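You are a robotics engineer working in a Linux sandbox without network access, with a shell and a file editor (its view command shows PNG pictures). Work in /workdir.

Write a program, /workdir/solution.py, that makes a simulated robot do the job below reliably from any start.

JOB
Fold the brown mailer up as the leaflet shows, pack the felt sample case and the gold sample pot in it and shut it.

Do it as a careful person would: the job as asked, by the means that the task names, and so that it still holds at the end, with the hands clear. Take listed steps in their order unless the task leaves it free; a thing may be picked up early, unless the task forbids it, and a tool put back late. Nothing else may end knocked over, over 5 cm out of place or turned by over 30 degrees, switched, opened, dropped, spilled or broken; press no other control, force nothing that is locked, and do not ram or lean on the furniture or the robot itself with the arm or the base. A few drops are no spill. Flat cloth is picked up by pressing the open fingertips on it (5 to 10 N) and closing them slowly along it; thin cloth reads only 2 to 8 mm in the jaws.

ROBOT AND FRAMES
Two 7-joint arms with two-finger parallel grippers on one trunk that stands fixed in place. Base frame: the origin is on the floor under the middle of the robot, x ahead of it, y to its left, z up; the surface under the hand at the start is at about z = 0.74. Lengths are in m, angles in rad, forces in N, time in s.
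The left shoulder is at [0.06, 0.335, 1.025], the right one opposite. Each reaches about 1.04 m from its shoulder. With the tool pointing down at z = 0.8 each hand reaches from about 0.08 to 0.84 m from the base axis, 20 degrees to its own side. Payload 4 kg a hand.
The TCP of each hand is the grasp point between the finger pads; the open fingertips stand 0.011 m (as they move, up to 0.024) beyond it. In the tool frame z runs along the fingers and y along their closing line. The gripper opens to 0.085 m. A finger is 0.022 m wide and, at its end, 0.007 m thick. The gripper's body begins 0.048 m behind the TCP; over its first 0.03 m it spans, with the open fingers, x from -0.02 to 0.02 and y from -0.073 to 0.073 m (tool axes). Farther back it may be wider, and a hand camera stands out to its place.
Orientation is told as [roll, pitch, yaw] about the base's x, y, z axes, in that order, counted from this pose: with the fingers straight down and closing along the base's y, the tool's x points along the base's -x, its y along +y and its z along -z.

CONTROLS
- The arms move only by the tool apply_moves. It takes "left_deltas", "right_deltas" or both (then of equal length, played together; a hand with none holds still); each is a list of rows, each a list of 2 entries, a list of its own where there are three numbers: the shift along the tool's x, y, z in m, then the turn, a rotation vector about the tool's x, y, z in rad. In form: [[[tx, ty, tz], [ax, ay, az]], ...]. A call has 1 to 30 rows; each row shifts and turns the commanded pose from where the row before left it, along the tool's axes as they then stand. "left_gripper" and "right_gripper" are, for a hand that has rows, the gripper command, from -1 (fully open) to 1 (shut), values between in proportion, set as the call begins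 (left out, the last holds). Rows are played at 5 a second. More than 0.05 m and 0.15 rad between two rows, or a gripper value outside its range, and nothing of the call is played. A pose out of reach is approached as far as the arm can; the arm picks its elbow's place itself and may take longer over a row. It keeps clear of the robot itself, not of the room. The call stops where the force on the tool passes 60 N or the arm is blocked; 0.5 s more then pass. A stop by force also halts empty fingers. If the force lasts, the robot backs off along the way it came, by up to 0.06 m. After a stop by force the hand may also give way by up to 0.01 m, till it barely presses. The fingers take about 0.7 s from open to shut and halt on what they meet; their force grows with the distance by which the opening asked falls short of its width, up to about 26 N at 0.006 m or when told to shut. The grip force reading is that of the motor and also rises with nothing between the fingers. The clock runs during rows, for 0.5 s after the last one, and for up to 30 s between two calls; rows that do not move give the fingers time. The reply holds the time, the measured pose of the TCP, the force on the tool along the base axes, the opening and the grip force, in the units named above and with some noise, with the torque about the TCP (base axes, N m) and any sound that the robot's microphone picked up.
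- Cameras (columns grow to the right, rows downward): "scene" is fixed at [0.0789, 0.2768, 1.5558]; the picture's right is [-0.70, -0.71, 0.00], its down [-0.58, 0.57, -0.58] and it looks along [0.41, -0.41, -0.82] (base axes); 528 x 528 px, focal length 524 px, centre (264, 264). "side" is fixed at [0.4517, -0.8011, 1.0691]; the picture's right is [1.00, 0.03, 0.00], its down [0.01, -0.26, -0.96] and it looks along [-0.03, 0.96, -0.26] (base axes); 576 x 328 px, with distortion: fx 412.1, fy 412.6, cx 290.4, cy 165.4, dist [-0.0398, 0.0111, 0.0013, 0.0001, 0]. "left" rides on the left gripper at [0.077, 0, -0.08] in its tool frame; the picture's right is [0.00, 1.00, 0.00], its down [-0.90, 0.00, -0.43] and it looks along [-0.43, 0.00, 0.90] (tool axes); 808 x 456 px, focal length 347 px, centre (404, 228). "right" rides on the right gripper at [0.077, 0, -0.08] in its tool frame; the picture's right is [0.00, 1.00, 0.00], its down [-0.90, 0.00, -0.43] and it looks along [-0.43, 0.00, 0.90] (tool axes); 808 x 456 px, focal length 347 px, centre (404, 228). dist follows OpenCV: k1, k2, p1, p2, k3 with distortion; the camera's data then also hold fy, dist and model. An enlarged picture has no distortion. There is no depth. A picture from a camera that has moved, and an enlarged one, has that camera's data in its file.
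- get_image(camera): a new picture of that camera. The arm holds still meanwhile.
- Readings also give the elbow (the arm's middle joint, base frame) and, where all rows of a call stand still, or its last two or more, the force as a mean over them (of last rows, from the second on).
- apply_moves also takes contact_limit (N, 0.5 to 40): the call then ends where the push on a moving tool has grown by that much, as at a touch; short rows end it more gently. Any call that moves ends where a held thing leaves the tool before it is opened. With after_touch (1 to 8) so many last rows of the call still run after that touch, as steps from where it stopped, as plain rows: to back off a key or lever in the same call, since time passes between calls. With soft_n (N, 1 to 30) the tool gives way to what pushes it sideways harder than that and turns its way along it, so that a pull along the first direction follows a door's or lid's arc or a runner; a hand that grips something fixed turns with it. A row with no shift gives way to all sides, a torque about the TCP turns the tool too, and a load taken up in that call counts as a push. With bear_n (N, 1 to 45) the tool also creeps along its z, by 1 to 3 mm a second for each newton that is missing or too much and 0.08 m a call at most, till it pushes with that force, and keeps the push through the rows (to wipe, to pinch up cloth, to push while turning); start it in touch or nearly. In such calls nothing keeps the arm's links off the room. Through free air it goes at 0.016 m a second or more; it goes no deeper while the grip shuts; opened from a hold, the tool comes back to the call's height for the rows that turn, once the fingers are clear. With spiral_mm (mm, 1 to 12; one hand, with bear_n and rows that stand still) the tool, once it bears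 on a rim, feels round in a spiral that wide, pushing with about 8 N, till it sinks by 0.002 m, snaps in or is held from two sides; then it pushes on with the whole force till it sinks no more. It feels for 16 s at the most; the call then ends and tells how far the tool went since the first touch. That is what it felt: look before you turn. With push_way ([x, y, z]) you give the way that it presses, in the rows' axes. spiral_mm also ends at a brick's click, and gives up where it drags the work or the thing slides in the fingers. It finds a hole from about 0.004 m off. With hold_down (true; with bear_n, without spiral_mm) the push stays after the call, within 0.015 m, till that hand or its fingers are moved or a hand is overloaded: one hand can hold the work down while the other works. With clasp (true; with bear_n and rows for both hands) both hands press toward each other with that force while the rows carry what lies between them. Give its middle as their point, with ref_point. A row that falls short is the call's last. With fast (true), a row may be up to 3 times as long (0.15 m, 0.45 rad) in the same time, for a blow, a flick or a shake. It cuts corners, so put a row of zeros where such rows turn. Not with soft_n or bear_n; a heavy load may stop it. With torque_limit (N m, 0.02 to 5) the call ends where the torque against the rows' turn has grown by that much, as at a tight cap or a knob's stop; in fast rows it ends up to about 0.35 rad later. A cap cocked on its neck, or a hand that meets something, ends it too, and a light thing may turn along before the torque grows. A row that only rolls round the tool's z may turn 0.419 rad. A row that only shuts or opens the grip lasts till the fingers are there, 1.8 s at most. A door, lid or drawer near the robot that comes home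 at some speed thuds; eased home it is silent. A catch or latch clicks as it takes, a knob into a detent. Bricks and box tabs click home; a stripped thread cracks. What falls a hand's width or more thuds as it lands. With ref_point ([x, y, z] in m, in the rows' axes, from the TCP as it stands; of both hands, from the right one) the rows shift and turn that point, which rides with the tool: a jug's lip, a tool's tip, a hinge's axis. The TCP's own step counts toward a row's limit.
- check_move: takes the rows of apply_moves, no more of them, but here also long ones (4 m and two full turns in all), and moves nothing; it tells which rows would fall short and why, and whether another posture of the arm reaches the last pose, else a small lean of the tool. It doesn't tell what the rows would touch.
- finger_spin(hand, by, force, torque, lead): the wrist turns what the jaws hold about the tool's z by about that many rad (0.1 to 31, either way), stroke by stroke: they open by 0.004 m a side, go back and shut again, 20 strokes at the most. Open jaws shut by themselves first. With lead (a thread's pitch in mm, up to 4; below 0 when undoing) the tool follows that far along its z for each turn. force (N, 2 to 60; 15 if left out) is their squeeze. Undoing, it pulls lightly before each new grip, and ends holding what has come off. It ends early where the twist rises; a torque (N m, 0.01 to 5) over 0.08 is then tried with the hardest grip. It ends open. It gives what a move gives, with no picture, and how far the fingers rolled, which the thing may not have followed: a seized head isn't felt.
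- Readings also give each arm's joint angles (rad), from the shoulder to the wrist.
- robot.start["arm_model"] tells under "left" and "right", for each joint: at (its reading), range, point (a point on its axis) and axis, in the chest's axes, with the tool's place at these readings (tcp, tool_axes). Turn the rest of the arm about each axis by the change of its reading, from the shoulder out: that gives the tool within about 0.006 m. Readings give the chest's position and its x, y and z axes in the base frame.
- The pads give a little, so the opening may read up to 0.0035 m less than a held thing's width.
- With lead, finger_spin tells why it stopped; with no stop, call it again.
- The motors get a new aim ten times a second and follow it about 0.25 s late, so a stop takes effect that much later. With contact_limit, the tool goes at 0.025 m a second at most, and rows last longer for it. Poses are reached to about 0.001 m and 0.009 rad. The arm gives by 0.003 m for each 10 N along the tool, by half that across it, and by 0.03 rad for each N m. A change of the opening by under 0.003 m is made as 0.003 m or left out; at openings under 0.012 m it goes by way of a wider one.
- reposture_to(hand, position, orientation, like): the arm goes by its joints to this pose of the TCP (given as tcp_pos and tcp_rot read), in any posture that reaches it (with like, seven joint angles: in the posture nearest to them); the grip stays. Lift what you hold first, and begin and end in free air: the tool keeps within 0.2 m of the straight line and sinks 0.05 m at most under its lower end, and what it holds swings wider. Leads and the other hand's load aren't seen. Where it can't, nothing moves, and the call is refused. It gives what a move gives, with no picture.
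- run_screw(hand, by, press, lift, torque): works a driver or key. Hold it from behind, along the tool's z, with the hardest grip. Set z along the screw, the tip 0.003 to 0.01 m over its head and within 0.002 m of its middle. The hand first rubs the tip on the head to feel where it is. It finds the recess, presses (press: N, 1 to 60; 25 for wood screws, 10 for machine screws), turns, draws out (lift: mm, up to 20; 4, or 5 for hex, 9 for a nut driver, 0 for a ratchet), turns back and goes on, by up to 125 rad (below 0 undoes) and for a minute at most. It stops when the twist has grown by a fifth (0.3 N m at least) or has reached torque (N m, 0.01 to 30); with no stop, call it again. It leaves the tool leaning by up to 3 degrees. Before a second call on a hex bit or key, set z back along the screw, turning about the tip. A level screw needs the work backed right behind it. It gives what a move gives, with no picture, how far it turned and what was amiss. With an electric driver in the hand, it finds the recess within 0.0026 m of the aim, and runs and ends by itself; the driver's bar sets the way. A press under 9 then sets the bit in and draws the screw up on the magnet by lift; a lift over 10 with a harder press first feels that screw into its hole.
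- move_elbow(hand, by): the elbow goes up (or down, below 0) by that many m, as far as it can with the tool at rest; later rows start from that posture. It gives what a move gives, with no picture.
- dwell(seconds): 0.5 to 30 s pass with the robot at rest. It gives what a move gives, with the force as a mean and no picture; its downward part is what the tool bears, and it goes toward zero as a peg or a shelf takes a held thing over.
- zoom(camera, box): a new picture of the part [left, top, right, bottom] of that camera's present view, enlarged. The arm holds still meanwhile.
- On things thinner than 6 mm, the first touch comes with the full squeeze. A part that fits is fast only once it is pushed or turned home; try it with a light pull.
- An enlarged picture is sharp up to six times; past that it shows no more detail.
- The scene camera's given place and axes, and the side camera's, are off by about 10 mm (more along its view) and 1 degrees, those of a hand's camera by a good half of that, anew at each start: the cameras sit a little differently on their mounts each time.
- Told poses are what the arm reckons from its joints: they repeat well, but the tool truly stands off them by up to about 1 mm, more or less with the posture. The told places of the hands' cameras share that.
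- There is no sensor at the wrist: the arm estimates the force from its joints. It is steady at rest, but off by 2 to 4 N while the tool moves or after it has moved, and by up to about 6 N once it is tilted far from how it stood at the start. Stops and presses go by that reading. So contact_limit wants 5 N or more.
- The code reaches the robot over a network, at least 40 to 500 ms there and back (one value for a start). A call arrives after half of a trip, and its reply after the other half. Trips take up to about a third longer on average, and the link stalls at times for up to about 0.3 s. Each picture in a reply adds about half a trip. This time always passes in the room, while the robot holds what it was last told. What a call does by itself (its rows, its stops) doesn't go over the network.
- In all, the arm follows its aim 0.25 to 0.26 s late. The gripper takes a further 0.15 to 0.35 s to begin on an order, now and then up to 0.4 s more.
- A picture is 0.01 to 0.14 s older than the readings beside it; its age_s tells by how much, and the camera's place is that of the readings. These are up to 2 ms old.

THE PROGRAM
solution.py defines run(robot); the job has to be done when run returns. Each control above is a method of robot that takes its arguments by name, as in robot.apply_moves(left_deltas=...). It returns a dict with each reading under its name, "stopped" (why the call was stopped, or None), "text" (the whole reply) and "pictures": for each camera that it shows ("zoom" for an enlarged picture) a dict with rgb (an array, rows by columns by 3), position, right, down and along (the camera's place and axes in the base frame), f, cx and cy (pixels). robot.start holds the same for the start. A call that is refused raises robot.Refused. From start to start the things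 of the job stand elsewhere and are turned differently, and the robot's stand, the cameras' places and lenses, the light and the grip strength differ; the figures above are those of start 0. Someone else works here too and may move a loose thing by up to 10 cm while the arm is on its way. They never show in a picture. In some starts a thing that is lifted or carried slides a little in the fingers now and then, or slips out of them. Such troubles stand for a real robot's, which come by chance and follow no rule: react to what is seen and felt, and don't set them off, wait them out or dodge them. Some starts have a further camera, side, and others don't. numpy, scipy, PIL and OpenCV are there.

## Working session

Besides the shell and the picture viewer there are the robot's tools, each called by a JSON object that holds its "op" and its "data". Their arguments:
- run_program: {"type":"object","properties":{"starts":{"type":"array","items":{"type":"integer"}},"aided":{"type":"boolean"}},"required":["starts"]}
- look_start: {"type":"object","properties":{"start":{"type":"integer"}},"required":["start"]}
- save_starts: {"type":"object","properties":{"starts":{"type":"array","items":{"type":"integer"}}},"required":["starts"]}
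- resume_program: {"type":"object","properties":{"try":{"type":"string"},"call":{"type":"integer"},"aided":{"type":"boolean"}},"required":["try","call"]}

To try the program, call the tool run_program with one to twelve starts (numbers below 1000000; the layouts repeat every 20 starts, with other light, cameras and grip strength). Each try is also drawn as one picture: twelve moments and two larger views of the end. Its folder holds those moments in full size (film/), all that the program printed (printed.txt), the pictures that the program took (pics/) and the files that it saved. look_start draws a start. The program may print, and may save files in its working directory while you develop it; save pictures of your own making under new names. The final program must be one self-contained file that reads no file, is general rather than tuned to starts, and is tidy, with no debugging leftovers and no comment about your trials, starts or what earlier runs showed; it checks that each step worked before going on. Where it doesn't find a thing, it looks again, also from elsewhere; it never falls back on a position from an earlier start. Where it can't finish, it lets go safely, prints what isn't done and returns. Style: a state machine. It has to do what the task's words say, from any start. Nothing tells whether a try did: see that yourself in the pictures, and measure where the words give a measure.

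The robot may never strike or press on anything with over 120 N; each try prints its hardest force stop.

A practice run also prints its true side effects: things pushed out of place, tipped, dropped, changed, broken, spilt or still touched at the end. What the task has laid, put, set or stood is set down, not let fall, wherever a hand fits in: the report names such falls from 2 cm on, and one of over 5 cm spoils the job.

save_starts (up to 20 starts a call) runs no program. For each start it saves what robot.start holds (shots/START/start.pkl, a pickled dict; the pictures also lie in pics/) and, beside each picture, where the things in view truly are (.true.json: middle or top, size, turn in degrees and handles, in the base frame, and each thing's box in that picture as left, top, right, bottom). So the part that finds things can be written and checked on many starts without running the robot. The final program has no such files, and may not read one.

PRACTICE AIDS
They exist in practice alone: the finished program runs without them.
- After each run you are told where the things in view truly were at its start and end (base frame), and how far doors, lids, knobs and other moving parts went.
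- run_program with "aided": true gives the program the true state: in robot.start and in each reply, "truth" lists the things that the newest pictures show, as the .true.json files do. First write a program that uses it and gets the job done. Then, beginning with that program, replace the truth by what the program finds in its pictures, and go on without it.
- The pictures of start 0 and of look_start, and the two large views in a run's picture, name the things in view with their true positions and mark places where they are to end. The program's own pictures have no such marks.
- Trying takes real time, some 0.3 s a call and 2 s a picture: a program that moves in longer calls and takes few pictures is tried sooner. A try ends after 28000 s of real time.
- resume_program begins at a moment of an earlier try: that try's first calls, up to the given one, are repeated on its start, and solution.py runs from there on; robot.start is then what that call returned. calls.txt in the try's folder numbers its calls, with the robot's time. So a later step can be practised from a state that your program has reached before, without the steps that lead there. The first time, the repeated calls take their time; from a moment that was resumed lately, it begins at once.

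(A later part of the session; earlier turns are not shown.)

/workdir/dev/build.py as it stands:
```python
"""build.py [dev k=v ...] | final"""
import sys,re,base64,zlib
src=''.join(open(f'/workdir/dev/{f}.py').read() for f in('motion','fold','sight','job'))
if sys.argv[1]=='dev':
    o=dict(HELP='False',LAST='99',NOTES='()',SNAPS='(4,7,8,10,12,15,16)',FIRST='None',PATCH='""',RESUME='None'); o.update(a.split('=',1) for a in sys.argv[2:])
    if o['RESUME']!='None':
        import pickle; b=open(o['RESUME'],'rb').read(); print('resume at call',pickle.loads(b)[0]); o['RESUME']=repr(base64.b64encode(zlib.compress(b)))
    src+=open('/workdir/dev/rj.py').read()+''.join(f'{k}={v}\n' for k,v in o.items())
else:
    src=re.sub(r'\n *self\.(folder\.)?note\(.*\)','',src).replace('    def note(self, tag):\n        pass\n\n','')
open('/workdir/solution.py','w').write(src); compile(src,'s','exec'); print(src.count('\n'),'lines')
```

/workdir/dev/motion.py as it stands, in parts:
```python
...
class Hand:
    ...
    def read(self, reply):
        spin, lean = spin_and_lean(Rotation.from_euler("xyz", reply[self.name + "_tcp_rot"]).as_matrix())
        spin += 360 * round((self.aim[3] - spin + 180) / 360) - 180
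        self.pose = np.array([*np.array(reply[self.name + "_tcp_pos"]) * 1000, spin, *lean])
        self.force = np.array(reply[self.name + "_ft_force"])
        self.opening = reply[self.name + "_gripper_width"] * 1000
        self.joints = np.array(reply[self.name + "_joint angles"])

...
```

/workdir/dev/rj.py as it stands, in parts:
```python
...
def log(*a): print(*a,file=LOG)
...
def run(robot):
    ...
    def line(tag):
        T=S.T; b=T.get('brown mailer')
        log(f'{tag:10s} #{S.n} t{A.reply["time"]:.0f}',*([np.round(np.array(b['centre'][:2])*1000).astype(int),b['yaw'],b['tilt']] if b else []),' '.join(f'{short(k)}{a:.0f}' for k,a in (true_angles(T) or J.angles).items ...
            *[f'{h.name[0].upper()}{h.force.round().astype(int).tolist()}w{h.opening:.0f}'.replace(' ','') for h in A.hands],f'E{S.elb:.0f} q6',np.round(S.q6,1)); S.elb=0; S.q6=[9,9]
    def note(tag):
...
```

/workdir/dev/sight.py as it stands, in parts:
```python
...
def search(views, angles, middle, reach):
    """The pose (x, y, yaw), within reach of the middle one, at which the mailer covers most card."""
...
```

View /workdir/runs/051_start413/sheet.jpg

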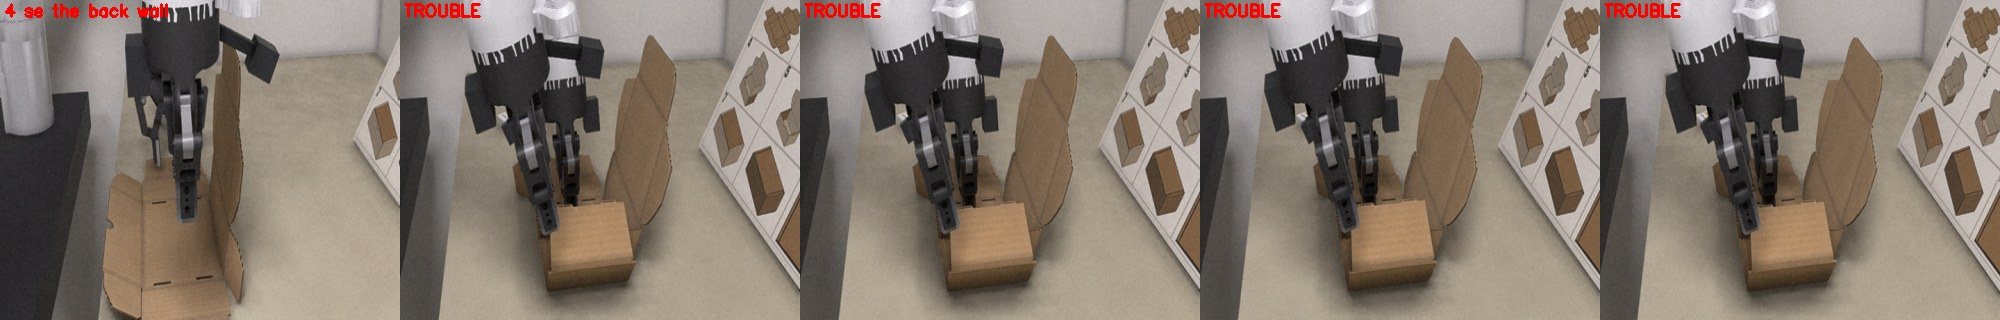

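```bash
cd /workdir; sed -n '/^3 /,/^6 /p' runs/051_start413/log.txt | cut -c1-200; echo; for r in runs/044_start* runs/051_start*; do echo $r $(grep -E "creased|^4 |^6 " $r/log.txt | head -4 | sed -E 's/^ *([a-z0-9]+) .*(front[0-9]+)? (back[0-9]+).*(R\[[^]]*\]).*/\1 \3 \4/' | cut -c1-60 | tr '\n' '|'); done
```

```text
3 e front wall #76 t100 [360 -60] -89.0 0 front29 L[-3,-2,43]w86 R[1,0,-3]w85 E108 q6 [0.6 0.4]
    see #78 True 1 [0.1 0.6 0. ] n243 e0.7 b0.000 d0.1 0.2s
  lifted   #82 t110 [359 -59] -89.0 0 front29 tuck60 L[-2,-3,42]w86 R[9,-2,8]w86 E108 q6 [0.6 1. ]
  pinched  #86 t115 [359 -59] -89.0 0 front29 tuck78 L[-2,-3,42]w86 R[1,-2,5]w3 E108 q6 [0.6 1.1]
  swung    #93 t129 [358 -60] -89.0 0 front29 back125 lid8 tuck-28 L[0,-2,30]w52 R[-1,2,3]w3 E202 q6 [0.4 0.7]
    see #98 True 1 [ 0.1  0.1 -0. ] n197 e0.7 b0.001 d0.1 0.8s
  behind   #99 t143 [358 -60] -89.0 0 front29 back57 tuck4 L[0,-2,31]w52 R[0,1,2]w0 E202 q6 [0.4 1.2]
  creased  #103 t150 [357 -60] -89.0 0 front29 back152 rbe-35 lbe-35 L[-1,-2,33]w52 R[11,-7,42]w0 E201 q6 [0.4 0.8]
    see #107 True 1 [ 0.  -0.1 -0.1] n125 e0.6 b0.005 d0.1 0.3s lbe(-37,-16)
4 he back wall #109 t155 [357 -59] -89.0 0 back81 rbe-16 lbe-16 L[-1,-2,32]w52 R[0,0,-1]w0 E201 q6 [0.4 0.8]
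    see #117 True 1 [-0.1 -0.  -0.1] n350 e0.7 b0.001 d0.1 0.4s
    see #129 True 1 [ 0.1 -0.4 -0. ] n338 e0.5 b0.000 d0.1 0.4s
5 e work place #129 t180 [447 -55] -90.0 0 rbe-16 lbe-16 L[2,-1,1]w85 R[1,2,-3]w85 E252 q6 [0.4 0.2]
  # 132 move_e l E 266 [ 0.4  0.4 -0.4  1.8  0.2  1.   2.2]
    see #134 True 1 [-0.1 -0.5  0. ] n339 e0.6 b0.001 d0.1 0.3s
    see #139 True 1 [-0.3 -0.2 -0. ] n196 e0.5 b0.000 d0.1 0.2s
  behind   #140 t198 [447 -55] -90.0 0 front28 back76 rbe-16 lbe-16 L[1,0,32]w0 R[1,1,0]w0 E366 q6 [-0.  0.]
  creased  #145 t206 [447 -56] -90.0 0 front162 back76 rfe-79 rbe-16 lfe-79 lbe-16 L[2,0,32]w0 R[-12,-5,27]w0 E155 q6 [-0.   0.1]
    see #151 True 1 [ 0.1 -0.1 -0. ] n251 e0.6 b0.000 d0.1 0.3s
6 e front wall #151 t213 [447 -56] -90.0 0 front88 back76 lfe-40 lbe-16 L[1,0,33]w0 R[-1,-1,-2]w85 E155 q6 [-0.   0.3]

runs/044_start309 creased back162 R[11,-6,36]|4 back90 R[2,1,0]|creased back85 R[-9,-1,32]|6 back85 R[0,1,0]|
runs/044_start310 creased back163 R[15,-8,30]|4 back93 R[-2,-3,0]|creased back85 R[-2,-2,24]|6 back85 R[-2,0,0]|
runs/044_start311 creased back162 R[10,-6,34]|4 back91 R[0,-1,2]|creased back88 R[1,4,20]|6 back88 R[1,-1,-2]|
runs/044_start312 creased back163 R[12,-5,38]|4 back90 R[0,1,-1]|creased back84 R[2,-1,24]|6 back84 R[-1,1,-2]|
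runs/044_start313 creased back162 R[11,-2,35]|4 back89 R[0,1,-1]|creased back84 R[4,4,26]|6 back84 R[-2,2,-1]|
runs/044_start314 creased back162 R[9,-9,34]|4 back89 R[1,-3,-1]|creased back86 R[3,3,21]|6 back86 R[-1,-2,0]|
runs/044_start318 creased back163 R[11,-5,36]|4 back91 R[0,1,0]|creased back85 R[5,3,22]|6 back85 R[1,2,0]|
runs/044_start319 creased back160 R[11,-7,36]|4 back88 R[0,0,3]|creased back84 R[-5,-4,28]|6 back84 R[1,-1,2]|
runs/051_start400 creased back162 R[15,-2,40]|4 back89 R[3,4,0]|creased back84 R[-16,-2,34]|6 back84 R[2,1,0]|
runs/051_start402 creased back163 R[12,-5,35]|4 back91 R[-2,2,2]|creased back85 R[-14,-5,31]|6 back85 R[-2,0,0]|
runs/051_start403 creased back160 R[10,-7,37]|4 back87 R[0,1,1]|creased back83 R[-10,-3,22]|6 back83 R[0,0,2]|
runs/051_start407 creased back162 R[12,-4,34]|4 back89 R[0,-1,-2]|creased back82 R[-16,-3,23]|6 back82 R[-1,-1,0]|
runs/051_start409 creased back163 R[12,-14,34]|4 back95 R[0,-1,-1]|creased back90 R[-16,-2,25]|6 back90 R[-1,0,1]|
runs/051_start413 creased back152 R[11,-7,42]|4 back81 R[0,0,-1]|creased back76 R[-12,-5,27]|6 back76 R[-1,-1,-2]|
runs/051_start414 creased back163 R[11,-7,37]|4 back91 R[0,1,-1]|creased back87 R[-12,0,24]|6 back87 R[0,0,-1]|
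runs/051_start416 creased back162 R[6,-6,37]|4 back88 R[-1,1,-2]|creased back83 R[-12,-4,22]|6 back83 R[0,0,-3]|
```

```bash
cd /workdir; sed -n '/^9 /,/^trouble/p' runs/051_start403/log.txt | bash /tmp/lg | cut -c1-170
```

```text
9 left ears in #283 t429 [450 -53] -89.0 0 lfe72 lbe66 L[0,-1,0]w0 R[-2,0,31]w0 E321 q6 [0.3 0.7]
  lifted   #291 t441 [451 -54] -89.0 0 lfe72 lbe66 lin61 L[-1,13,15]w86 R[-1,-2,33]w0 E279 q6 [0.4 0.7]
  pinched  #296 t447 [451 -54] -89.0 0 lfe72 lbe66 lout7 ltop12 lin69 L[3,-3,-2]w3 R[-2,-3,35]w0 E317 q6 [0.4 0.7]
  raised   #299 t451 [451 -53] -89.0 0 rtop82 rin97 lin-15 L[2,1,-7]w3 R[0,-2,32]w0 E286 q6 [0.3 0.7]
  eased    #300 t452 [451 -53] -89.0 0 rtop82 rin97 lin-15 L[2,1,1]w3 R[0,-1,31]w0 E285 q6 [0.3 0.7]
  regrip   #304 t458 [451 -53] -89.0 0 rtop82 rin97 lin-4 L[1,1,0]w3 R[1,1,30]w0 E276 q6 [0.3 0.7]
  bent     #306 t461 [451 -53] -89.0 0 rtop82 rin97 lfe73 lbe73 lout19 ltop70 lin12 L[0,0,3]w4 R[2,0,31]w0 E140 q6 [0.6 0.7]
  opened   #307 t463 [451 -53] -89.0 0 rtop82 rin97 lfe73 lbe72 lout19 ltop55 lin19 L[0,0,1]w24 R[2,0,31]w0 E137 q6 [0.7 0.7]
  pushed   #308 t466 [451 -53] -89.0 0 back85 rtop82 rin97 lout61 ltop39 lin10 L[2,2,0]w24 R[2,0,31]w0 E181 q6 [0.6 0.7]
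  left     #309 t467 [451 -54] -89.0 0 rtop82 rin97 lfe81 ltop34 lin6 L[2,-3,-1]w24 R[2,0,30]w0 E209 q6 [0.8 0.7]
  outside  #310 t468 [451 -54] -89.0 0 rtop82 rin97 lfe81 lbe81 ltop34 lin6 L[2,-1,0]w48 R[2,0,31]w0 E333 q6 [0.7 0.7]
  # 314 move_e l E 325 [ 0.   0.6 -0.1  2.1 -0.7  0.5  0.4]
  roll     #314 t473 [451 -54] -89.0 0 rtop82 rin97 lfe81 lout38 ltop34 lin6 L[4,-2,1]w48 R[2,0,31]w0 E361 q6 [0.4 0.7]
  # 319 move_e l E 251 [ 0.4  0.6  0.   2.2 -1.6  0.4  1.1]
  roll     #319 t481 [451 -54] -89.0 0 rtop82 rin97 lout81 ltop57 lin23 L[0,-1,2]w48 R[2,0,31]w0 E363 q6 [0.  0.7]
  roll     #322 t484 [451 -54] -89.0 0 rtop82 rin97 ltop98 lin42 L[2,-1,4]w36 R[2,0,31]w0 E235 q6 [-0.3  0.7]
  shut     #326 t490 [451 -52] -89.0 0 rtop82 rin97 ltop72 lin108 L[2,-8,0]w9 R[0,3,30]w0 E142 q6 [-0.4  0.7]
  = shut   top71.6 in108.5 tabx86.9 z2.7 f87.3 b87.2 tilt0 edge(-30.7,0.0) F[0, 3, 30] w9.2 clicks0
  touch    #331 t497 [453 -47] -88.0 0 tuck4 rtop82 rin97 ltop72 lin109 L[3,-2,3]w9 R[0,-1,0]w0 E143 q6 [-0.4  0.3]
  = touch  top71.6 in108.6 tabx87.0 z2.7 f87.4 b87.3 tilt0 edge(81.2,59.2) F[0, -1, 0] w9.2 clicks0
  press    #332 t498 [453 -47] -88.0 0 tuck4 rtop82 rin97 ltop72 lin109 L[3,-1,3]w9 R[0,-1,1]w0 E143 q6 [-0.4  0.4]
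  = press  top71.6 in108.6 tabx87.0 z2.7 f87.4 b87.3 tilt0 edge(77.6,45.0) F[0, -1, 1] w9.2 clicks0
  open     #333 t499 [452 -46] -88.0 0 rtop82 rin97 ltop74 lin105 L[3,-1,-1]w14 R[0,-2,0]w0 E143 q6 [-0.4  0.4]
  = open   top74.1 in105.0 tabx85.7 z2.5 f87.4 b87.3 tilt0 edge(71.4,30.6) F[0, -2, 0] w14.0 clicks0
  shut     #336 t503 [452 -47] -88.0 0 tuck4 rtop82 ltop75 lin106 L[3,-1,0]w10 R[0,-2,1]w0 E143 q6 [-0.4  0.3]
  = shut   top74.6 in105.6 tabx86.9 z2.4 f87.4 b87.3 tilt0 edge(81.6,103.7) F[0, -2, 1] w9.5 clicks0
  touch    #338 t506 [453 -47] -88.0 0 tuck4 rtop82 rin97 ltop75 lin106 L[2,0,0]w10 R[1,-2,4]w0 E143 q6 [-0.4  0.4]
  = touch  top74.6 in105.6 tabx86.9 z2.4 f87.4 b87.4 tilt0 edge(83.3,59.5) F[1, -2, 4] w9.5 clicks0
  press    #339 t507 [453 -46] -88.0 0 tuck4 rtop82 rin97 ltop75 lin106 L[3,0,0]w10 R[0,-5,1]w0 E143 q6 [-0.4  0.4]
  = press  top74.7 in105.6 tabx87.0 z2.4 f87.5 b87.4 tilt0 edge(78.0,49.0) F[0, -5, 1] w9.5 clicks0
  open     #340 t508 [453 -46] -88.0 0 rtop82 rin97 ltop75 lin104 L[2,0,-1]w14 R[1,0,2]w0 E143 q6 [-0.4  0.4]
  = open   top75.2 in103.9 tabx85.7 z2.3 f87.5 b87.4 tilt0 edge(74.7,34.8) F[1, 0, 2] w14.0 clicks0
  shut     #343 t512 [453 -47] -88.0 0 tuck4 rtop82 ltop75 lin105 L[4,0,-1]w10 R[1,-2,-2]w0 E143 q6 [-0.4  0.3]
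  = shut   top75.4 in104.9 tabx86.9 z2.3 f87.5 b87.4 tilt0 edge(83.1,100.1) F[1, -2, -2] w9.5 clicks0
  touch    #345 t514 [453 -47] -88.0 0 tuck4 rtop82 rin97 ltop75 lin105 L[3,-1,0]w10 R[0,-3,2]w0 E142 q6 [-0.4  0.4]
  = touch  top75.4 in104.9 tabx86.9 z2.3 f87.5 b87.5 tilt0 edge(79.5,59.2) F[0, -3, 2] w9.5 clicks0
  press    #346 t515 [453 -47] -88.0 0 tuck4 rtop82 rin97 ltop75 lin105 L[2,-1,0]w10 R[0,-1,1]w0 E142 q6 [-0.4  0.4]
  = press  top75.4 in104.9 tabx86.9 z2.3 f87.5 b87.5 tilt0 edge(74.9,43.0) F[0, -1, 1] w9.5 clicks0
  open     #347 t516 [453 -45] -88.0 0 rtop82 rin97 ltop76 lin103 L[3,-2,-1]w14 R[0,-2,1]w0 E143 q6 [-0.4  0.4]
  = open   top75.9 in103.2 tabx85.7 z2.3 f87.5 b87.5 tilt0 edge(69.2,29.3) F[0, -2, 1] w14.0 clicks0
  shut     #350 t520 [453 -47] -88.0 0 tuck4 rtop82 ltop76 lin104 L[4,0,-1]w10 R[-1,-2,-1]w0 E143 q6 [-0.4  0.3]
  = shut   top76.2 in104.1 tabx86.9 z2.2 f87.5 b87.5 tilt0 edge(80.8,105.2) F[-1, -2, -1] w9.5 clicks0
  touch    #352 t522 [453 -47] -88.0 0 tuck4 rtop82 rin97 ltop76 lin104 L[1,-1,0]w10 R[1,-3,0]w0 E142 q6 [-0.4  0.4]
  = touch  top76.2 in104.2 tabx87.0 z2.2 f87.6 b87.5 tilt0 edge(82.3,59.1) F[1, -3, 0] w9.5 clicks0
  press    #353 t523 [453 -47] -88.0 0 tuck4 rtop82 rin97 ltop76 lin104 L[3,0,-2]w10 R[0,-2,4]w0 E142 q6 [-0.4  0.4]
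  = press  top76.2 in104.1 tabx86.9 z2.2 f87.6 b87.5 tilt0 edge(78.3,45.8) F[0, -2, 4] w9.5 clicks0
  open     #354 t524 [453 -45] -88.0 0 rtop82 rin97 ltop77 lin103 L[2,0,-1]w14 R[-1,0,2]w0 E143 q6 [-0.4  0.4]
  = open   top76.6 in102.6 tabx85.7 z2.2 f87.6 b87.6 tilt0 edge(71.3,30.9) F[-1, 0, 2] w14.0 clicks0
  shut     #357 t528 [453 -47] -88.0 0 tuck4 rtop82 ltop77 lin103 L[3,-1,-1]w10 R[0,-2,-1]w0 E143 q6 [-0.4  0.3]
  = shut   top77.0 in103.3 tabx86.9 z2.1 f87.6 b87.6 tilt0 edge(81.2,104.2) F[0, -2, -1] w9.5 clicks0
TROUBLE the tabs did not click
trouble    #364 t539 [453 -48] -87.0 1 rtop95 ltop77 lin102 L[1,-1,-1]w30 R[-2,6,30]w0 E298 q6 [-0.5 -0.5]
9 left ears in #377 t572 [451 -57] -88.0 0 tuck4 rtop95 ltop77 L[1,0,-2]w30 R[1,-1,-1]w0 E336 q6 [-0.9 -1.1]
    see #380 True 1 [-0.8  0.3  0.2] n225 e0.9 b0.001 d0.2 0.9s lfe(69,90) ltop(50,77) lin(66,102)
    see #385 True 1 [-0.3 -1.7  0.2] n116 e1.1 b0.000 d0.2 1.1s lfe(69,90) ltop(50,77) lin(66,102)
  outside  #386 t583 [451 -57] -88.0 0 rtop95 ltop77 lin102 L[1,-2,-1]w48 R[-6,-1,35]w0 E279 q6 [0.3 0.4]
  roll     #388 t586 [451 -57] -88.0 0 rtop95 ltop77 lin102 L[1,0,1]w48 R[-5,0,33]w0 E277 q6 [0.6 0.4]
  roll     #391 t590 [452 -57] -88.0 0 rtop95 ltop77 lin102 L[0,-2,1]w48 R[-5,0,34]w0 E275 q6 [0.3 0.4]
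  roll     #394 t594 [452 -56] -88.0 0 rtop95 ltop77 lin102 L[3,-2,1]w36 R[-5,0,33]w0 E251 q6 [-0.2  0.4]
  shut     #398 t599 [452 -56] -88.0 0 rtop95 ltop77 lin103 L[3,-7,0]w10 R[-5,0,35]w0 E121 q6 [-0.3  0.4]
  = shut   top77.4 in103.0 tabx87.0 z2.1 f87.8 b87.9 tilt0 edge(-31.0,0.0) F[-5, 0, 35] w9.5 clicks0
  touch    #403 t605 [454 -52] -87.0 0 tuck4 ltop77 lin103 L[2,-1,-1]w10 R[0,-2,0]w0 E122 q6 [-0.3 -0.3]
  = touch  top77.3 in103.0 tabx86.9 z2.1 f87.9 b87.9 tilt0 edge(82.3,59.4) F[0, -2, 0] w9.5 clicks0
  press    #404 t607 [455 -51] -86.0 0 tuck4 ltop77 lin103 L[2,-1,-1]w10 R[-1,-2,2]w0 E122 q6 [-0.3 -0.3]
  = press  top77.4 in103.0 tabx87.0 z2.1 f87.9 b87.9 tilt0 edge(77.6,46.1) F[-1, -2, 2] w9.5 clicks0
  open     #405 t608 [454 -50] -86.0 0 ltop78 lin102 L[2,-2,1]w14 R[1,-1,0]w0 E122 q6 [-0.3 -0.3]
  = open   top77.6 in101.5 tabx85.6 z2.1 f87.9 b87.9 tilt0 edge(72.5,32.0) F[1, -1, 0] w14.0 clicks0
  shut     #408 t611 [454 -52] -86.0 0 tuck4 ltop78 lin102 L[2,0,0]w10 R[0,-3,-1]w0 E122 q6 [-0.3 -0.2]
  = shut   top77.9 in102.5 tabx87.0 z2.0 f87.9 b87.9 tilt0 edge(82.1,102.8) F[0, -3, -1] w9.5 clicks0
  touch    #410 t613 [454 -52] -86.0 0 tuck4 ltop78 lin102 L[1,-1,-1]w10 R[0,-2,1]w0 E122 q6 [-0.3 -0.3]
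  = touch  top77.9 in102.5 tabx87.0 z2.0 f87.9 b87.9 tilt0 edge(82.7,59.1) F[0, -2, 1] w9.5 clicks0
  press    #411 t614 [454 -51] -86.0 0 tuck4 ltop78 lin102 L[2,0,1]w10 R[1,-4,0]w0 E121 q6 [-0.3 -0.3]
  = press  top78.0 in102.4 tabx87.0 z2.0 f87.9 b88.0 tilt0 edge(77.8,46.4) F[1, -4, 0] w9.5 clicks0
  open     #412 t616 [454 -50] -86.0 0 ltop78 lin101 L[2,-2,0]w14 R[0,-1,2]w0 E122 q6 [-0.3 -0.4]
  = open   top78.1 in101.1 tabx85.7 z2.0 f87.9 b88.0 tilt0 edge(74.0,33.5) F[0, -1, 2] w14.0 clicks0
  shut     #415 t620 [453 -52] -86.0 0 tuck4 ltop78 lin102 L[3,0,-1]w10 R[-1,-2,0]w0 E122 q6 [-0.3 -0.3]
  = shut   top78.0 in102.4 tabx87.0 z2.0 f87.9 b88.0 tilt0 edge(81.7,100.9) F[-1, -2, 0] w9.5 clicks0
  touch    #417 t623 [453 -52] -86.0 0 tuck4 ltop78 lin102 L[1,-1,-2]w10 R[0,-1,1]w0 E122 q6 [-0.3 -0.3]
  = touch  top77.9 in102.4 tabx86.9 z2.0 f88.0 b88.0 tilt0 edge(79.0,58.7) F[0, -1, 1] w9.5 clicks0
  press    #418 t624 [453 -52] -86.0 0 tuck4 ltop78 lin102 L[2,-1,-1]w10 R[2,-2,0]w0 E122 q6 [-0.3 -0.3]
  = press  top77.9 in102.4 tabx86.9 z2.0 f88.0 b88.0 tilt0 edge(75.2,43.9) F[2, -2, 0] w9.5 clicks0
  open     #419 t625 [453 -51] -86.0 0 ltop78 lin101 L[3,-1,-1]w14 R[0,-2,2]w0 E122 q6 [-0.3 -0.4]
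  = open   top78.2 in101.0 tabx85.7 z2.0 f88.0 b88.0 tilt0 edge(71.2,29.8) F[0, -2, 2] w14.0 clicks0
  shut     #422 t628 [453 -51] -86.0 0 tuck4 ltop78 lin102 L[2,-1,2]w10 R[-1,-2,-1]w0 E122 q6 [-0.3 -0.3]
  = shut   top78.3 in102.1 tabx87.0 z2.0 f88.0 b88.0 tilt0 edge(79.8,104.8) F[-1, -2, -1] w9.5 clicks0
  touch    #424 t631 [453 -51] -86.0 0 tuck4 ltop78 lin102 L[2,0,3]w10 R[-1,-2,2]w0 E122 q6 [-0.3 -0.3]
  = touch  top78.2 in102.1 tabx86.9 z2.0 f88.0 b88.0 tilt0 edge(81.2,59.0) F[-1, -2, 2] w9.5 clicks0
  press    #425 t632 [453 -51] -86.0 0 tuck4 ltop78 lin102 L[3,-2,5]w10 R[0,-3,0]w0 E122 q6 [-0.3 -0.3]
  = press  top78.3 in102.1 tabx87.0 z2.0 f88.0 b88.0 tilt0 edge(77.9,46.7) F[0, -3, 0] w9.5 clicks0
  open     #426 t634 [452 -51] -87.0 0 ltop78 lin101 L[3,0,-1]w14 R[0,-2,1]w0 E122 q6 [-0.3 -0.4]
  = open   top78.4 in100.7 tabx85.6 z2.0 f88.0 b88.0 tilt0 edge(73.6,31.9) F[0, -2, 1] w14.0 clicks0
  shut     #429 t637 [452 -52] -87.0 0 tuck4 ltop79 lin102 L[2,-2,-1]w10 R[-2,-2,0]w0 E122 q6 [-0.3 -0.3]
  = shut   top78.9 in101.5 tabx86.9 z1.9 f88.0 b88.0 tilt0 edge(81.6,102.6) F[-2, -2, 0] w9.5 clicks0
TROUBLE the tabs did not click
trouble    #436 t646 [452 -53] -86.0 0 rtop95 ltop79 lin100 L[3,0,1]w30 R[-1,5,30]w0 E283 q6 [-0.5  0.4]
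9 left ears in #446 t665 [451 -62] -87.0 0 tuck4 rtop95 ltop79 L[2,1,-3]w30 R[2,1,0]w0 E331 q6 [-0.9  0.6]
    see #449 True 1 [-0.5 -0.5  0.4] n242 e0.9 b0.001 d0.2 0.9s ltop(47,79) lin(60,100)
    see #454 True 1 [ 0.1 -1.8  0.3] n107 e1.3 b0.000 d0.2 0.8s ltop(47,79) lin(60,100)
  outside  #455 t675 [451 -62] -87.0 0 rtop95 ltop79 lin100 L[1,0,0]w48 R[-4,0,33]w0 E279 q6 [0.3 0.5]
  roll     #457 t678 [451 -62] -87.0 0 rtop95 ltop79 lin100 L[1,-1,0]w48 R[-4,0,33]w0 E287 q6 [0.5 0.5]
  # 461 move_e l E 254 [ 0.4  0.6 -0.1  2.2 -1.6  0.4  1.1]
  roll     #461 t684 [451 -63] -87.0 0 rtop95 ltop79 lin100 L[0,0,-1]w48 R[-4,0,33]w0 E296 q6 [0.2 0.5]
  roll     #464 t688 [451 -63] -87.0 0 rtop95 ltop79 lin100 L[3,-2,1]w36 R[-4,0,33]w0 E230 q6 [-0.2  0.5]
  shut     #468 t693 [451 -63] -87.0 0 rtop95 ltop79 lin102 L[4,-5,0]w10 R[-4,0,34]w0 E124 q6 [-0.4  0.5]
  = shut   top78.9 in101.5 tabx86.9 z1.9 f88.1 b88.2 tilt0 edge(-31.2,0.1) F[-4, 0, 34] w9.5 clicks0
  touch    #473 t699 [453 -58] -86.0 0 tuck4 ltop79 lin102 L[1,0,-1]w10 R[0,-2,0]w0 E124 q6 [-0.4 -0.3]
  = touch  top78.8 in101.5 tabx86.8 z1.9 f88.2 b88.2 tilt0 edge(82.0,60.1) F[0, -2, 0] w9.5 clicks0
  press    #474 t700 [453 -58] -85.0 0 tuck4 ltop79 lin102 L[2,1,0]w10 R[0,-2,1]w0 E124 q6 [-0.4 -0.3]
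  = press  top78.9 in101.5 tabx86.9 z1.9 f88.2 b88.2 tilt0 edge(77.4,45.4) F[0, -2, 1] w9.5 clicks0
  open     #475 t702 [453 -57] -85.0 0 ltop79 lin100 L[2,0,0]w14 R[-1,-2,0]w0 E125 q6 [-0.4 -0.4]
  = open   top78.9 in100.3 tabx85.7 z1.9 f88.2 b88.2 tilt0 edge(73.2,31.3) F[-1, -2, 0] w14.0 clicks0
  shut     #478 t705 [453 -58] -86.0 0 tuck4 ltop79 lin101 L[1,0,0]w10 R[0,-1,0]w0 E125 q6 [-0.4 -0.2]
  = shut   top79.1 in101.3 tabx86.9 z1.9 f88.2 b88.2 tilt0 edge(82.2,104.2) F[0, -1, 0] w9.5 clicks0
  touch    #480 t707 [453 -58] -85.0 0 tuck4 ltop79 lin101 L[0,0,0]w10 R[-2,-2,2]w0 E124 q6 [-0.4 -0.3]
  = touch  top79.1 in101.3 tabx86.9 z1.9 f88.2 b88.2 tilt0 edge(83.1,59.3) F[-2, -2, 2] w9.5 clicks0
  press    #481 t708 [453 -58] -85.0 0 tuck4 ltop79 lin101 L[0,-2,-2]w10 R[-1,-5,0]w0 E124 q6 [-0.4 -0.3]
  = press  top79.2 in101.2 tabx86.9 z1.9 f88.2 b88.2 tilt0 edge(78.0,48.5) F[-1, -5, 0] w9.5 clicks0
  open     #482 t710 [453 -57] -85.0 0 ltop79 lin100 L[2,-1,0]w14 R[0,-2,-1]w0 E125 q6 [-0.4 -0.4]
  = open   top79.2 in99.9 tabx85.6 z1.9 f88.2 b88.2 tilt0 edge(75.2,33.4) F[0, -2, -1] w14.0 clicks0
  shut     #485 t713 [453 -58] -85.0 0 tuck4 ltop79 lin101 L[3,-2,-2]w10 R[-1,-2,0]w0 E125 q6 [-0.4 -0.3]
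  = shut   top79.2 in101.2 tabx86.9 z1.9 f88.2 b88.2 tilt0 edge(82.6,101.4) F[-1, -2, 0] w9.5 clicks0
  touch    #487 t715 [453 -58] -85.0 0 tuck4 ltop79 lin101 L[2,-1,-1]w10 R[0,-2,2]w0 E125 q6 [-0.4 -0.3]
  = touch  top79.1 in101.3 tabx86.9 z1.9 f88.2 b88.3 tilt0 edge(80.7,59.2) F[0, -2, 2] w9.5 clicks0
  press    #488 t716 [453 -58] -85.0 0 tuck4 ltop79 lin101 L[2,-1,-1]w10 R[0,-2,1]w0 E125 q6 [-0.4 -0.3]
  = press  top79.1 in101.3 tabx86.9 z1.9 f88.2 b88.3 tilt0 edge(76.5,45.5) F[0, -2, 1] w9.5 clicks0
  open     #489 t718 [453 -57] -85.0 0 ltop79 lin100 L[2,0,-2]w14 R[0,-2,0]w0 E126 q6 [-0.4 -0.4]
  = open   top79.1 in100.1 tabx85.7 z1.9 f88.2 b88.3 tilt0 edge(72.1,31.2) F[0, -2, 0] w14.0 clicks0
  shut     #492 t721 [452 -59] -86.0 0 tuck4 ltop79 lin101 L[2,-1,1]w10 R[0,-2,-1]w0 E126 q6 [-0.4 -0.3]
  = shut   top79.2 in101.2 tabx86.9 z1.9 f88.2 b88.3 tilt0 edge(81.7,103.3) F[0, -2, -1] w9.5 clicks0
  touch    #494 t723 [452 -58] -85.0 0 tuck4 ltop79 lin101 L[2,1,-1]w10 R[-1,-3,1]w0 E125 q6 [-0.4 -0.3]
  = touch  top79.1 in101.2 tabx86.8 z1.9 f88.2 b88.3 tilt0 edge(82.0,58.6) F[-1, -3, 1] w9.5 clicks0
  press    #495 t724 [453 -58] -85.0 0 tuck4 ltop79 lin101 L[0,0,-1]w10 R[-1,-3,0]w0 E125 q6 [-0.4 -0.4]
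  = press  top79.2 in101.2 tabx86.9 z1.9 f88.3 b88.3 tilt0 edge(77.6,45.7) F[-1, -3, 0] w9.5 clicks0
  open     #496 t726 [452 -57] -85.0 0 ltop79 lin100 L[2,-1,-1]w14 R[0,-2,0]w0 E126 q6 [-0.4 -0.4]
  = open   top79.2 in100.0 tabx85.7 z1.9 f88.3 b88.3 tilt0 edge(73.4,31.4) F[0, -2, 0] w14.0 clicks0
  shut     #499 t729 [452 -59] -85.0 0 tuck4 ltop80 lin101 L[2,1,1]w10 R[1,-2,-2]w0 E126 q6 [-0.4 -0.3]
  = shut   top79.6 in100.8 tabx86.9 z1.8 f88.3 b88.3 tilt0 edge(82.1,103.4) F[1, -2, -2] w9.5 clicks0
TROUBLE the tabs did not click
trouble    #506 t738 [452 -59] -85.0 0 rtop95 ltop80 lin100 L[0,-1,0]w30 R[-2,3,30]w0 E280 q6 [-0.5  0.5]
9 left ears in #515 t758 [451 -67] -85.0 0 tuck4 rtop95 ltop80 L[3,1,-1]w30 R[1,2,1]w0 E329 q6 [-0.9  0.7]
    see #518 True 1 [-0.7  0.1  0.1] n226 e0.8 b0.000 d0.2 0.9s ltop(50,80) lin(66,100)
    see #523 True 1 [ 0.  -1.7  0.3] n114 e1.4 b0.000 d0.2 1.1s ltop(50,80) lin(66,100)
  outside  #524 t768 [451 -67] -85.0 0 rtop95 ltop80 lin100 L[0,0,2]w48 R[-6,-1,34]w0 E278 q6 [0.3 0.6]
  roll     #526 t771 [451 -67] -85.0 0 rtop95 ltop80 lin100 L[1,0,0]w48 R[-6,0,34]w0 E294 q6 [0.5 0.6]
  roll     #529 t776 [451 -67] -85.0 0 rtop95 ltop80 lin100 L[2,-2,-1]w48 R[-5,0,33]w0 E290 q6 [0.3 0.6]
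  roll     #532 t779 [451 -67] -85.0 0 rtop95 ltop80 lin100 L[1,1,0]w36 R[-5,-1,34]w0 E219 q6 [-0.3  0.6]
  shut     #536 t784 [451 -67] -85.0 0 rtop95 ltop80 lin101 L[3,-3,-1]w10 R[-5,0,33]w0 E123 q6 [-0.4  0.6]
  = shut   top79.6 in100.8 tabx86.9 z1.8 f88.4 b88.4 tilt0 edge(-30.8,-0.1) F[-5, 0, 33] w9.5 clicks0
  touch    #541 t791 [454 -63] -84.0 0 tuck4 ltop80 lin101 L[0,0,-1]w10 R[0,-1,1]w0 E122 q6 [-0.4 -0.3]
  = touch  top79.5 in100.9 tabx86.9 z1.8 f88.4 b88.4 tilt0 edge(83.1,59.1) F[0, -1, 1] w9.5 clicks0
  press    #542 t792 [454 -63] -84.0 0 tuck4 ltop80 lin101 L[1,1,0]w10 R[0,-5,-1]w0 E122 q6 [-0.4 -0.3]
  = press  top79.5 in100.9 tabx86.9 z1.8 f88.4 b88.4 tilt0 edge(78.3,47.1) F[0, -5, -1] w9.5 clicks0
  open     #543 t793 [454 -63] -84.0 0 ltop80 lin100 L[1,-1,0]w14 R[0,-2,1]w0 E122 q6 [-0.4 -0.3]
  = open   top79.5 in99.7 tabx85.7 z1.8 f88.4 b88.4 tilt0 edge(74.6,33.2) F[0, -2, 1] w14.0 clicks0
  shut     #546 t798 [453 -62] -84.0 0 tuck4 ltop80 lin101 L[1,-2,0]w10 R[0,-2,0]w0 E122 q6 [-0.4 -0.2]
  = shut   top79.5 in100.9 tabx86.9 z1.8 f88.4 b88.4 tilt0 edge(80.7,102.6) F[0, -2, 0] w9.5 clicks0
  touch    #548 t800 [453 -62] -84.0 0 tuck4 ltop80 lin101 L[1,-1,-1]w10 R[0,-3,1]w0 E122 q6 [-0.4 -0.3]
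  = touch  top79.5 in100.9 tabx86.9 z1.8 f88.4 b88.4 tilt0 edge(82.0,59.5) F[0, -3, 1] w9.5 clicks0
  press    #549 t801 [454 -61] -84.0 0 tuck4 ltop80 lin101 L[1,2,-1]w10 R[-3,-3,0]w0 E122 q6 [-0.4 -0.3]
  = press  top79.5 in100.9 tabx86.9 z1.8 f88.4 b88.4 tilt0 edge(77.7,46.1) F[-3, -3, 0] w9.5 clicks0
  open     #550 t802 [453 -62] -84.0 0 ltop79 lin100 L[1,-1,0]w14 R[0,-2,1]w0 E123 q6 [-0.4 -0.4]
  = open   top79.4 in99.8 tabx85.7 z1.9 f88.4 b88.4 tilt0 edge(73.7,31.8) F[0, -2, 1] w14.0 clicks0
  shut     #553 t806 [453 -63] -84.0 0 tuck4 ltop80 lin101 L[0,-2,0]w10 R[0,-2,-2]w0 E123 q6 [-0.4 -0.2]
  = shut   top79.5 in100.9 tabx86.9 z1.8 f88.4 b88.4 tilt0 edge(83.7,102.6) F[0, -2, -2] w9.5 clicks0
  touch    #555 t808 [453 -63] -84.0 0 tuck4 ltop80 lin101 L[1,-2,-1]w10 R[-1,-2,1]w0 E122 q6 [-0.4 -0.3]
  = touch  top79.5 in100.9 tabx86.9 z1.8 f88.4 b88.4 tilt0 edge(80.7,58.6) F[-1, -2, 1] w9.5 clicks0
  press    #556 t809 [453 -63] -84.0 0 tuck4 ltop80 lin101 L[2,0,0]w10 R[0,-2,2]w0 E121 q6 [-0.4 -0.4]
  = press  top79.5 in100.9 tabx86.9 z1.8 f88.4 b88.4 tilt0 edge(76.7,44.0) F[0, -2, 2] w9.5 clicks0
  open     #557 t810 [451 -62] -84.0 0 ltop80 lin100 L[1,-1,-1]w14 R[-1,0,1]w0 E123 q6 [-0.4 -0.4]
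  = open   top79.5 in99.7 tabx85.7 z1.8 f88.4 b88.4 tilt0 edge(71.8,30.0) F[-1, 0, 1] w14.0 clicks0
  shut     #560 t814 [452 -63] -84.0 0 tuck4 ltop79 lin101 L[2,1,1]w10 R[0,-3,-1]w0 E123 q6 [-0.4 -0.3]
  = shut   top79.4 in101.0 tabx86.9 z1.9 f88.4 b88.5 tilt0 edge(81.4,105.2) F[0, -3, -1] w9.5 clicks0
  touch    #562 t816 [452 -63] -84.0 0 tuck4 ltop79 lin101 L[1,-1,-1]w10 R[-1,-2,1]w0 E122 q6 [-0.4 -0.3]
  = touch  top79.4 in101.0 tabx86.9 z1.9 f88.4 b88.5 tilt0 edge(83.3,60.0) F[-1, -2, 1] w9.5 clicks0
  press    #563 t817 [452 -62] -84.0 0 tuck4 ltop80 lin101 L[3,1,-2]w10 R[0,-3,0]w0 E122 q6 [-0.4 -0.4]
  = press  top79.5 in100.9 tabx86.9 z1.8 f88.4 b88.5 tilt0 edge(78.1,46.9) F[0, -3, 0] w9.5 clicks0
  open     #564 t818 [451 -61] -84.0 0 ltop80 lin100 L[3,0,-1]w14 R[1,-1,1]w0 E123 q6 [-0.4 -0.4]
  = open   top79.5 in99.7 tabx85.7 z1.8 f88.4 b88.5 tilt0 edge(73.7,32.6) F[1, -1, 1] w14.0 clicks0
  shut     #567 t822 [451 -63] -84.0 0 tuck4 ltop80 lin101 L[3,-1,1]w10 R[0,-1,-1]w0 E123 q6 [-0.4 -0.3]
  = shut   top79.6 in100.7 tabx86.8 z1.8 f88.5 b88.5 tilt0 edge(82.2,102.4) F[0, -1, -1] w9.5 clicks0
TROUBLE the tabs did not click
trouble    #574 t832 [451 -63] -84.0 0 rtop95 ltop80 lin100 L[2,-2,-2]w30 R[-2,3,31]w0 E274 q6 [-0.5  0.6]
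```

```bash
cd /workdir; cat > /tmp/seat.py <<'P'
import sys,re
for r in sys.argv[1:]:
    L=open(r+'/log.txt').read().split('\n'); out=[]; n=0
    for i,l in enumerate(L):
        s=l.strip()
        if s.startswith('outside'): out.append('\n  '); n=0
        m=re.match(r'(roll|shut|touch) +#(\d+) t\d+ \[ ?(\d+) +(-?\d+)\] (\S+).*(L\[\S+\])w\d+ (R\[\S+\])w\d+ E(\d+)',s)
        if m and n<2:
            if m[1]=='roll': last=m
            elif m[1]=='shut' and n==0: out.append(f'#{m[2]} roll y{last[4]} shut y{m[4]} {m[6]}{m[7]} E{m[8]}'); n=1
            elif m[1]=='touch':
                e=re.search(r'top\S+ .*(edge\S+)',L[i+1]); out.append(f' touch x{m[3]} y{m[4]} {m[5]} {e[1] if e else ""}'); n=2
        if s.startswith('= press') and n>=2:
            e=re.search(r'top(\S+) .*edge\((\S+?),.*F\[.*, (\S+)\].*clicks(\d)',s); out.append(f' |{float(e[1]):.0f} {float(e[2]):.0f} {e[3]}N c{e[4]}') if n<8 else 0; n+=1
    print(r[5:],''.join(out))
P
python /tmp/seat.py runs/051_start*; grep -n "# 3[12][0-9] " runs/051_start403/log.txt | cut -c1-200; grep -n "# 39[0-9] " runs/051_start403/log.txt | cut -c1-200
```

```text
051_start400 
  #244 roll y-53 shut y-53 L[0,0,31]R[4,4,0] E270 touch x457 y-53 -89.0 edge(89.3,63.6) |63 88 17N c0 |94 87 35N c2
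  #363 roll y-56 shut y-55 L[-2,-3,5]R[1,5,30] E149 touch x459 y-55 -89.0 edge(90.1,62.8) |73 89 16N c0 |94 88 33N c2
051_start402 
  #214 roll y-55 shut y-55 L[-3,3,33]R[-1,3,0] E242 touch x446 y-55 -89.0 edge(89.8,62.8) |66 90 18N c0 |85 90 38N c2
  #328 roll y-57 shut y-56 L[-2,-1,3]R[-2,1,32] E115 touch x447 y-55 -89.0 edge(88.6,63.5) |71 88 15N c0 |94 87 37N c2
051_start403 
  #212 roll y-55 shut y-55 L[-3,1,32]R[0,-1,-6] E241 touch x449 y-53 -89.0 edge(89.5,63.3) |60 89 15N c0 |94 89 34N c2
  #326 roll y-54 shut y-52 L[2,-8,0]R[0,3,30] E142 touch x453 y-47 -88.0 edge(81.2,59.2) |72 78 1N c0 |75 78 1N c0 |75 75 1N c0 |76 78 4N c0
  #398 roll y-56 shut y-56 L[3,-7,0]R[-5,0,35] E121 touch x454 y-52 -87.0 edge(82.3,59.4) |77 78 2N c0 |78 78 0N c0 |78 75 0N c0 |78 78 0N c0
  #468 roll y-63 shut y-63 L[4,-5,0]R[-4,0,34] E124 touch x453 y-58 -86.0 edge(82.0,60.1) |79 77 1N c0 |79 78 0N c0 |79 76 1N c0 |79 78 0N c0
  #536 roll y-67 shut y-67 L[3,-3,-1]R[-5,0,33] E123 touch x454 y-63 -84.0 edge(83.1,59.1) |80 78 -1N c0 |80 78 0N c0 |80 77 2N c0 |80 78 0N c0
051_start407 
  #229 roll y-56 shut y-56 L[-2,2,33]R[-1,-3,-4] E253 touch x455 y-53 -90.0 edge(89.9,63.0) |61 90 17N c0 |80 90 37N c2
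  #346 roll y-56 shut y-56 L[0,-4,3]R[-2,0,32] E133 touch x457 y-55 -89.0 edge(89.4,62.1) |72 89 17N c0 |94 88 38N c2
051_start409 
  #266 roll y-48 shut y-48 L[-4,1,32]R[3,0,2] E262 touch x454 y-47 -92.0 edge(89.0,63.8) |69 89 14N c0 |89 88 37N c2
  #390 roll y-50 shut y-49 L[-2,-4,3]R[0,0,33] E169 touch x457 y-49 -92.0 edge(87.8,62.2) |73 87 16N c0 |94 87 38N c2
051_start413 
  #201 roll y-55 shut y-55 L[0,0,32]R[0,14,12] E238
  #240 roll y-53 shut y-55 L[-2,1,32]R[2,13,9] E250
  #295 roll y-55 shut y-55 L[-2,0,32]R[-1,7,20] E256
  #332 roll y-54 shut y-55 L[-2,-1,30]R[1,12,13] E233
051_start414 
  #203 roll y-54 shut y-54 L[-1,3,33]R[-2,4,-3] E246 touch x452 y-55 -90.0 edge(87.4,64.5) |64 88 16N c0 |95 86 39N c2
  #326 roll y-57 shut y-57 L[1,-4,5]R[0,-1,32] E137 touch x453 y-56 -90.0 edge(89.5,62.4) |70 89 17N c0 |94 88 37N c2
051_start416 
  #205 roll y-55 shut y-55 L[-4,2,34]R[1,-1,-3] E243 touch x446 y-54 -89.0 edge(89.5,63.2) |63 89 15N c0 |85 88 39N c2
  #322 roll y-56 shut y-56 L[-2,-4,4]R[1,0,32] E127 touch x447 y-55 -89.0 edge(89.5,62.2) |72 89 17N c0 |94 88 37N c2
104:  # 314 move_e l E 325 [ 0.   0.6 -0.1  2.1 -0.7  0.5  0.4]
106:  # 319 move_e l E 251 [ 0.4  0.6  0.   2.2 -1.6  0.4  1.1]
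```

```bash
cd /workdir; python - <<'P'
import sys
sys.path.insert(0,'dev'); from ed import *
sub('rj',"""f'E{S.elb:.0f} q6',np.round(S.q6,1)); S.elb=0""","""f'E{S.elb:.0f} q6',np.round(S.q6,1),*[f'miss{h.name[0]}{(h.pose-h.aim).round().astype(int).tolist()}'.replace(' ','') for h in A.hands if h is not F.holder and abs(h.pose-h.aim).max()>2.2]); S.elb=0""")
P
python dev/build.py dev 'SNAPS=()' RESUME=runs/051_start403/state10.pkl FIRST=10 LAST=10 "PATCH=\"pl=A.play; A.play=lambda p,w,o,pl=pl,A=A,S=S,log=log:(pl(p,w,o),log('   c',S.n,len(list(p.values())[0]),(A.left.pose-A.left.aim).round(1),A.left.joints.round(2)) if 308<S.n<333 else (_ for _ in ()).throw(SystemExit) if S.n>334 else 0)[0]\""; sed -n '/^9 /,/^trouble/p' runs/051_start402/log.txt >/dev/null; sed -n '/^10 /,$p' runs/051_start402/log.txt | bash /tmp/lg | cut -c1-170 | head -40
```

```text
resume at call 283
1739 lines
10 left wall in #344 t558 [447 -55] -89.0 0 tuck4 rtop83 rin96 L[1,1,0]w30 R[-3,0,0]w0 E280 q6 [-0.4  1.1]
  # 346 repost l E 291 [ 1.1  0.1  0.6  2.4 -0.   0.3 -0.5]
    spot case False [542. 289. 748.] 125.0 0
    spot case True [543.  289.8 125.4] [542. 289. 748.] 125.0 0
  picked   #362 t590 [447 -55] -89.0 0 tuck4 rtop83 rin96 L[0,-1,1]w42 R[-2,0,1]w0 E322 q6 [-0.3  0.4]
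TROUBLE the felt sample case is not in the fingers
trouble    #371 t603 [447 -55] -89.0 0 tuck4 rtop83 rin96 L[0,1,0]w0 R[-1,0,1]w0 E272 q6 [0.4 0.4]
    q [ 0.6  0.7 -0.4  1.5  0.5  0.9  1.6] [ 0.6  0.1  0.5  2.4 -0.7  0.4  0.6]
  # 381 repost l E 287 [ 0.8  0.2  0.3  2.3 -0.3  0.3 -0.2]
    spot case True [433.8  71.5  20.7] [432.  71. 748.] 21.0 0
    spot case True [433.5  70.8  20.4] [432.  71. 748.] 21.0 0
TROUBLE the fingers meet something beside the felt sample case
trouble    #396 t637 [443 -45] -85.0 0 rtop83 ltop95 L[1,1,0]w76 R[-1,3,2]w0 E312 q6 [0.3 0.4]
    q [ 0.5  0.7 -0.3  1.9  0.5  0.6  1.6] [ 0.4  0.1  0.4  2.4 -0.7  0.4  0.6]
  # 405 repost l E 290 [ 0.8  0.1  0.3  2.3 -0.3  0.3 -0.2]
    spot case True [434.3  77.6  13.7] [433.  78. 748.] 13.0 0
    spot case True [433.9  77.3  13.6] [433.  78. 748.] 13.0 0
TROUBLE the felt sample case is not in the fingers
trouble    #421 t678 [453 -32] -77.0 2 rtop83 ltop95 L[1,0,0]w51 R[-2,0,0]w0 E308 q6 [0.3 0.4]
    q [ 0.4  0.7 -0.3  1.9  0.6  0.6  1.7] [ 0.1  0.1  0.1  2.4 -0.6  0.4  0.5]
  # 433 repost l E 291 [ 1.   0.1  0.4  2.4 -0.3  0.3 -0.4]
    see #436 False 2 [ 204.  -143.8 -192.2] n0 einf b1.000 d50.0 1.3s
  # 438 move_e l E 367 [ 1.1 -0.1  0.5  2.1  0.1  0.7 -0.7]
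  # 442 heard: thud, thud
    see #444 False 2 [ -90.5  -44.6 -116.7] n17 e1.4 b0.112 d3.2 1.8s ltop(0,92) lin(30,87)
    see #444 False 2 [ -87.7  -31.6 -119.1] n30 e1.9 b0.190 d1.1 5.8s front(80,90) back(63,89) lfe(-10,90) lbe(80,90) lout(60,90) ltop(0,92) lin(10,87)
    see #448 False 2 [-127.4  -48.9 -193.5] n28 e1.9 b0.140 d1.0 5.2s lout(12,90) ltop(0,92) lin(31,87)
    see #448 False 2 [-131.2  -44.1 -195.4] n26 e2.2 b0.116 d0.8 12.0s front(30,90) back(81,89) lid(14,0) tuck(56,4) lfe(0,90) lout(11,90) ltop(0,92) lin(31,87)
    see #451 False 2 [-132.5  -53.  -195. ] n39 e2.2 b0.147 d0.9 4.6s ltop(0,92)
    see #451 False 2 [-136.6  -42.7 -197.2] n56 e1.9 b0.096 d0.6 19.2s front(18,90) lid(31,0) tuck(50,4) lfe(0,90) ltop(0,92)
    see #454 False 2 [ -64.4  -32.  -119.7] n76 e2.0 b0.275 d0.7 5.8s ltop(0,92)
    see #454 False 2 [ -70.7  -29.1 -119.3] n69 e1.8 b0.230 d0.8 22.5s front(80,90) back(68,89) tuck(-5,4) rbe(52,90) ltop(0,92)
TROUBLE the mailer is not in sight
trouble    #455 t765 [447 131] 74.0 7 tuck4 rtop83 rin96 L[1,1,0]w85 R[0,4,1]w85 E367 q6 [0.3 0.4]
    q [ 1.  -0.   0.5  2.   0.2  0.9 -0.6] [-0.2 -0.1 -0.3  2.   0.1  0.9 -0.2]
```

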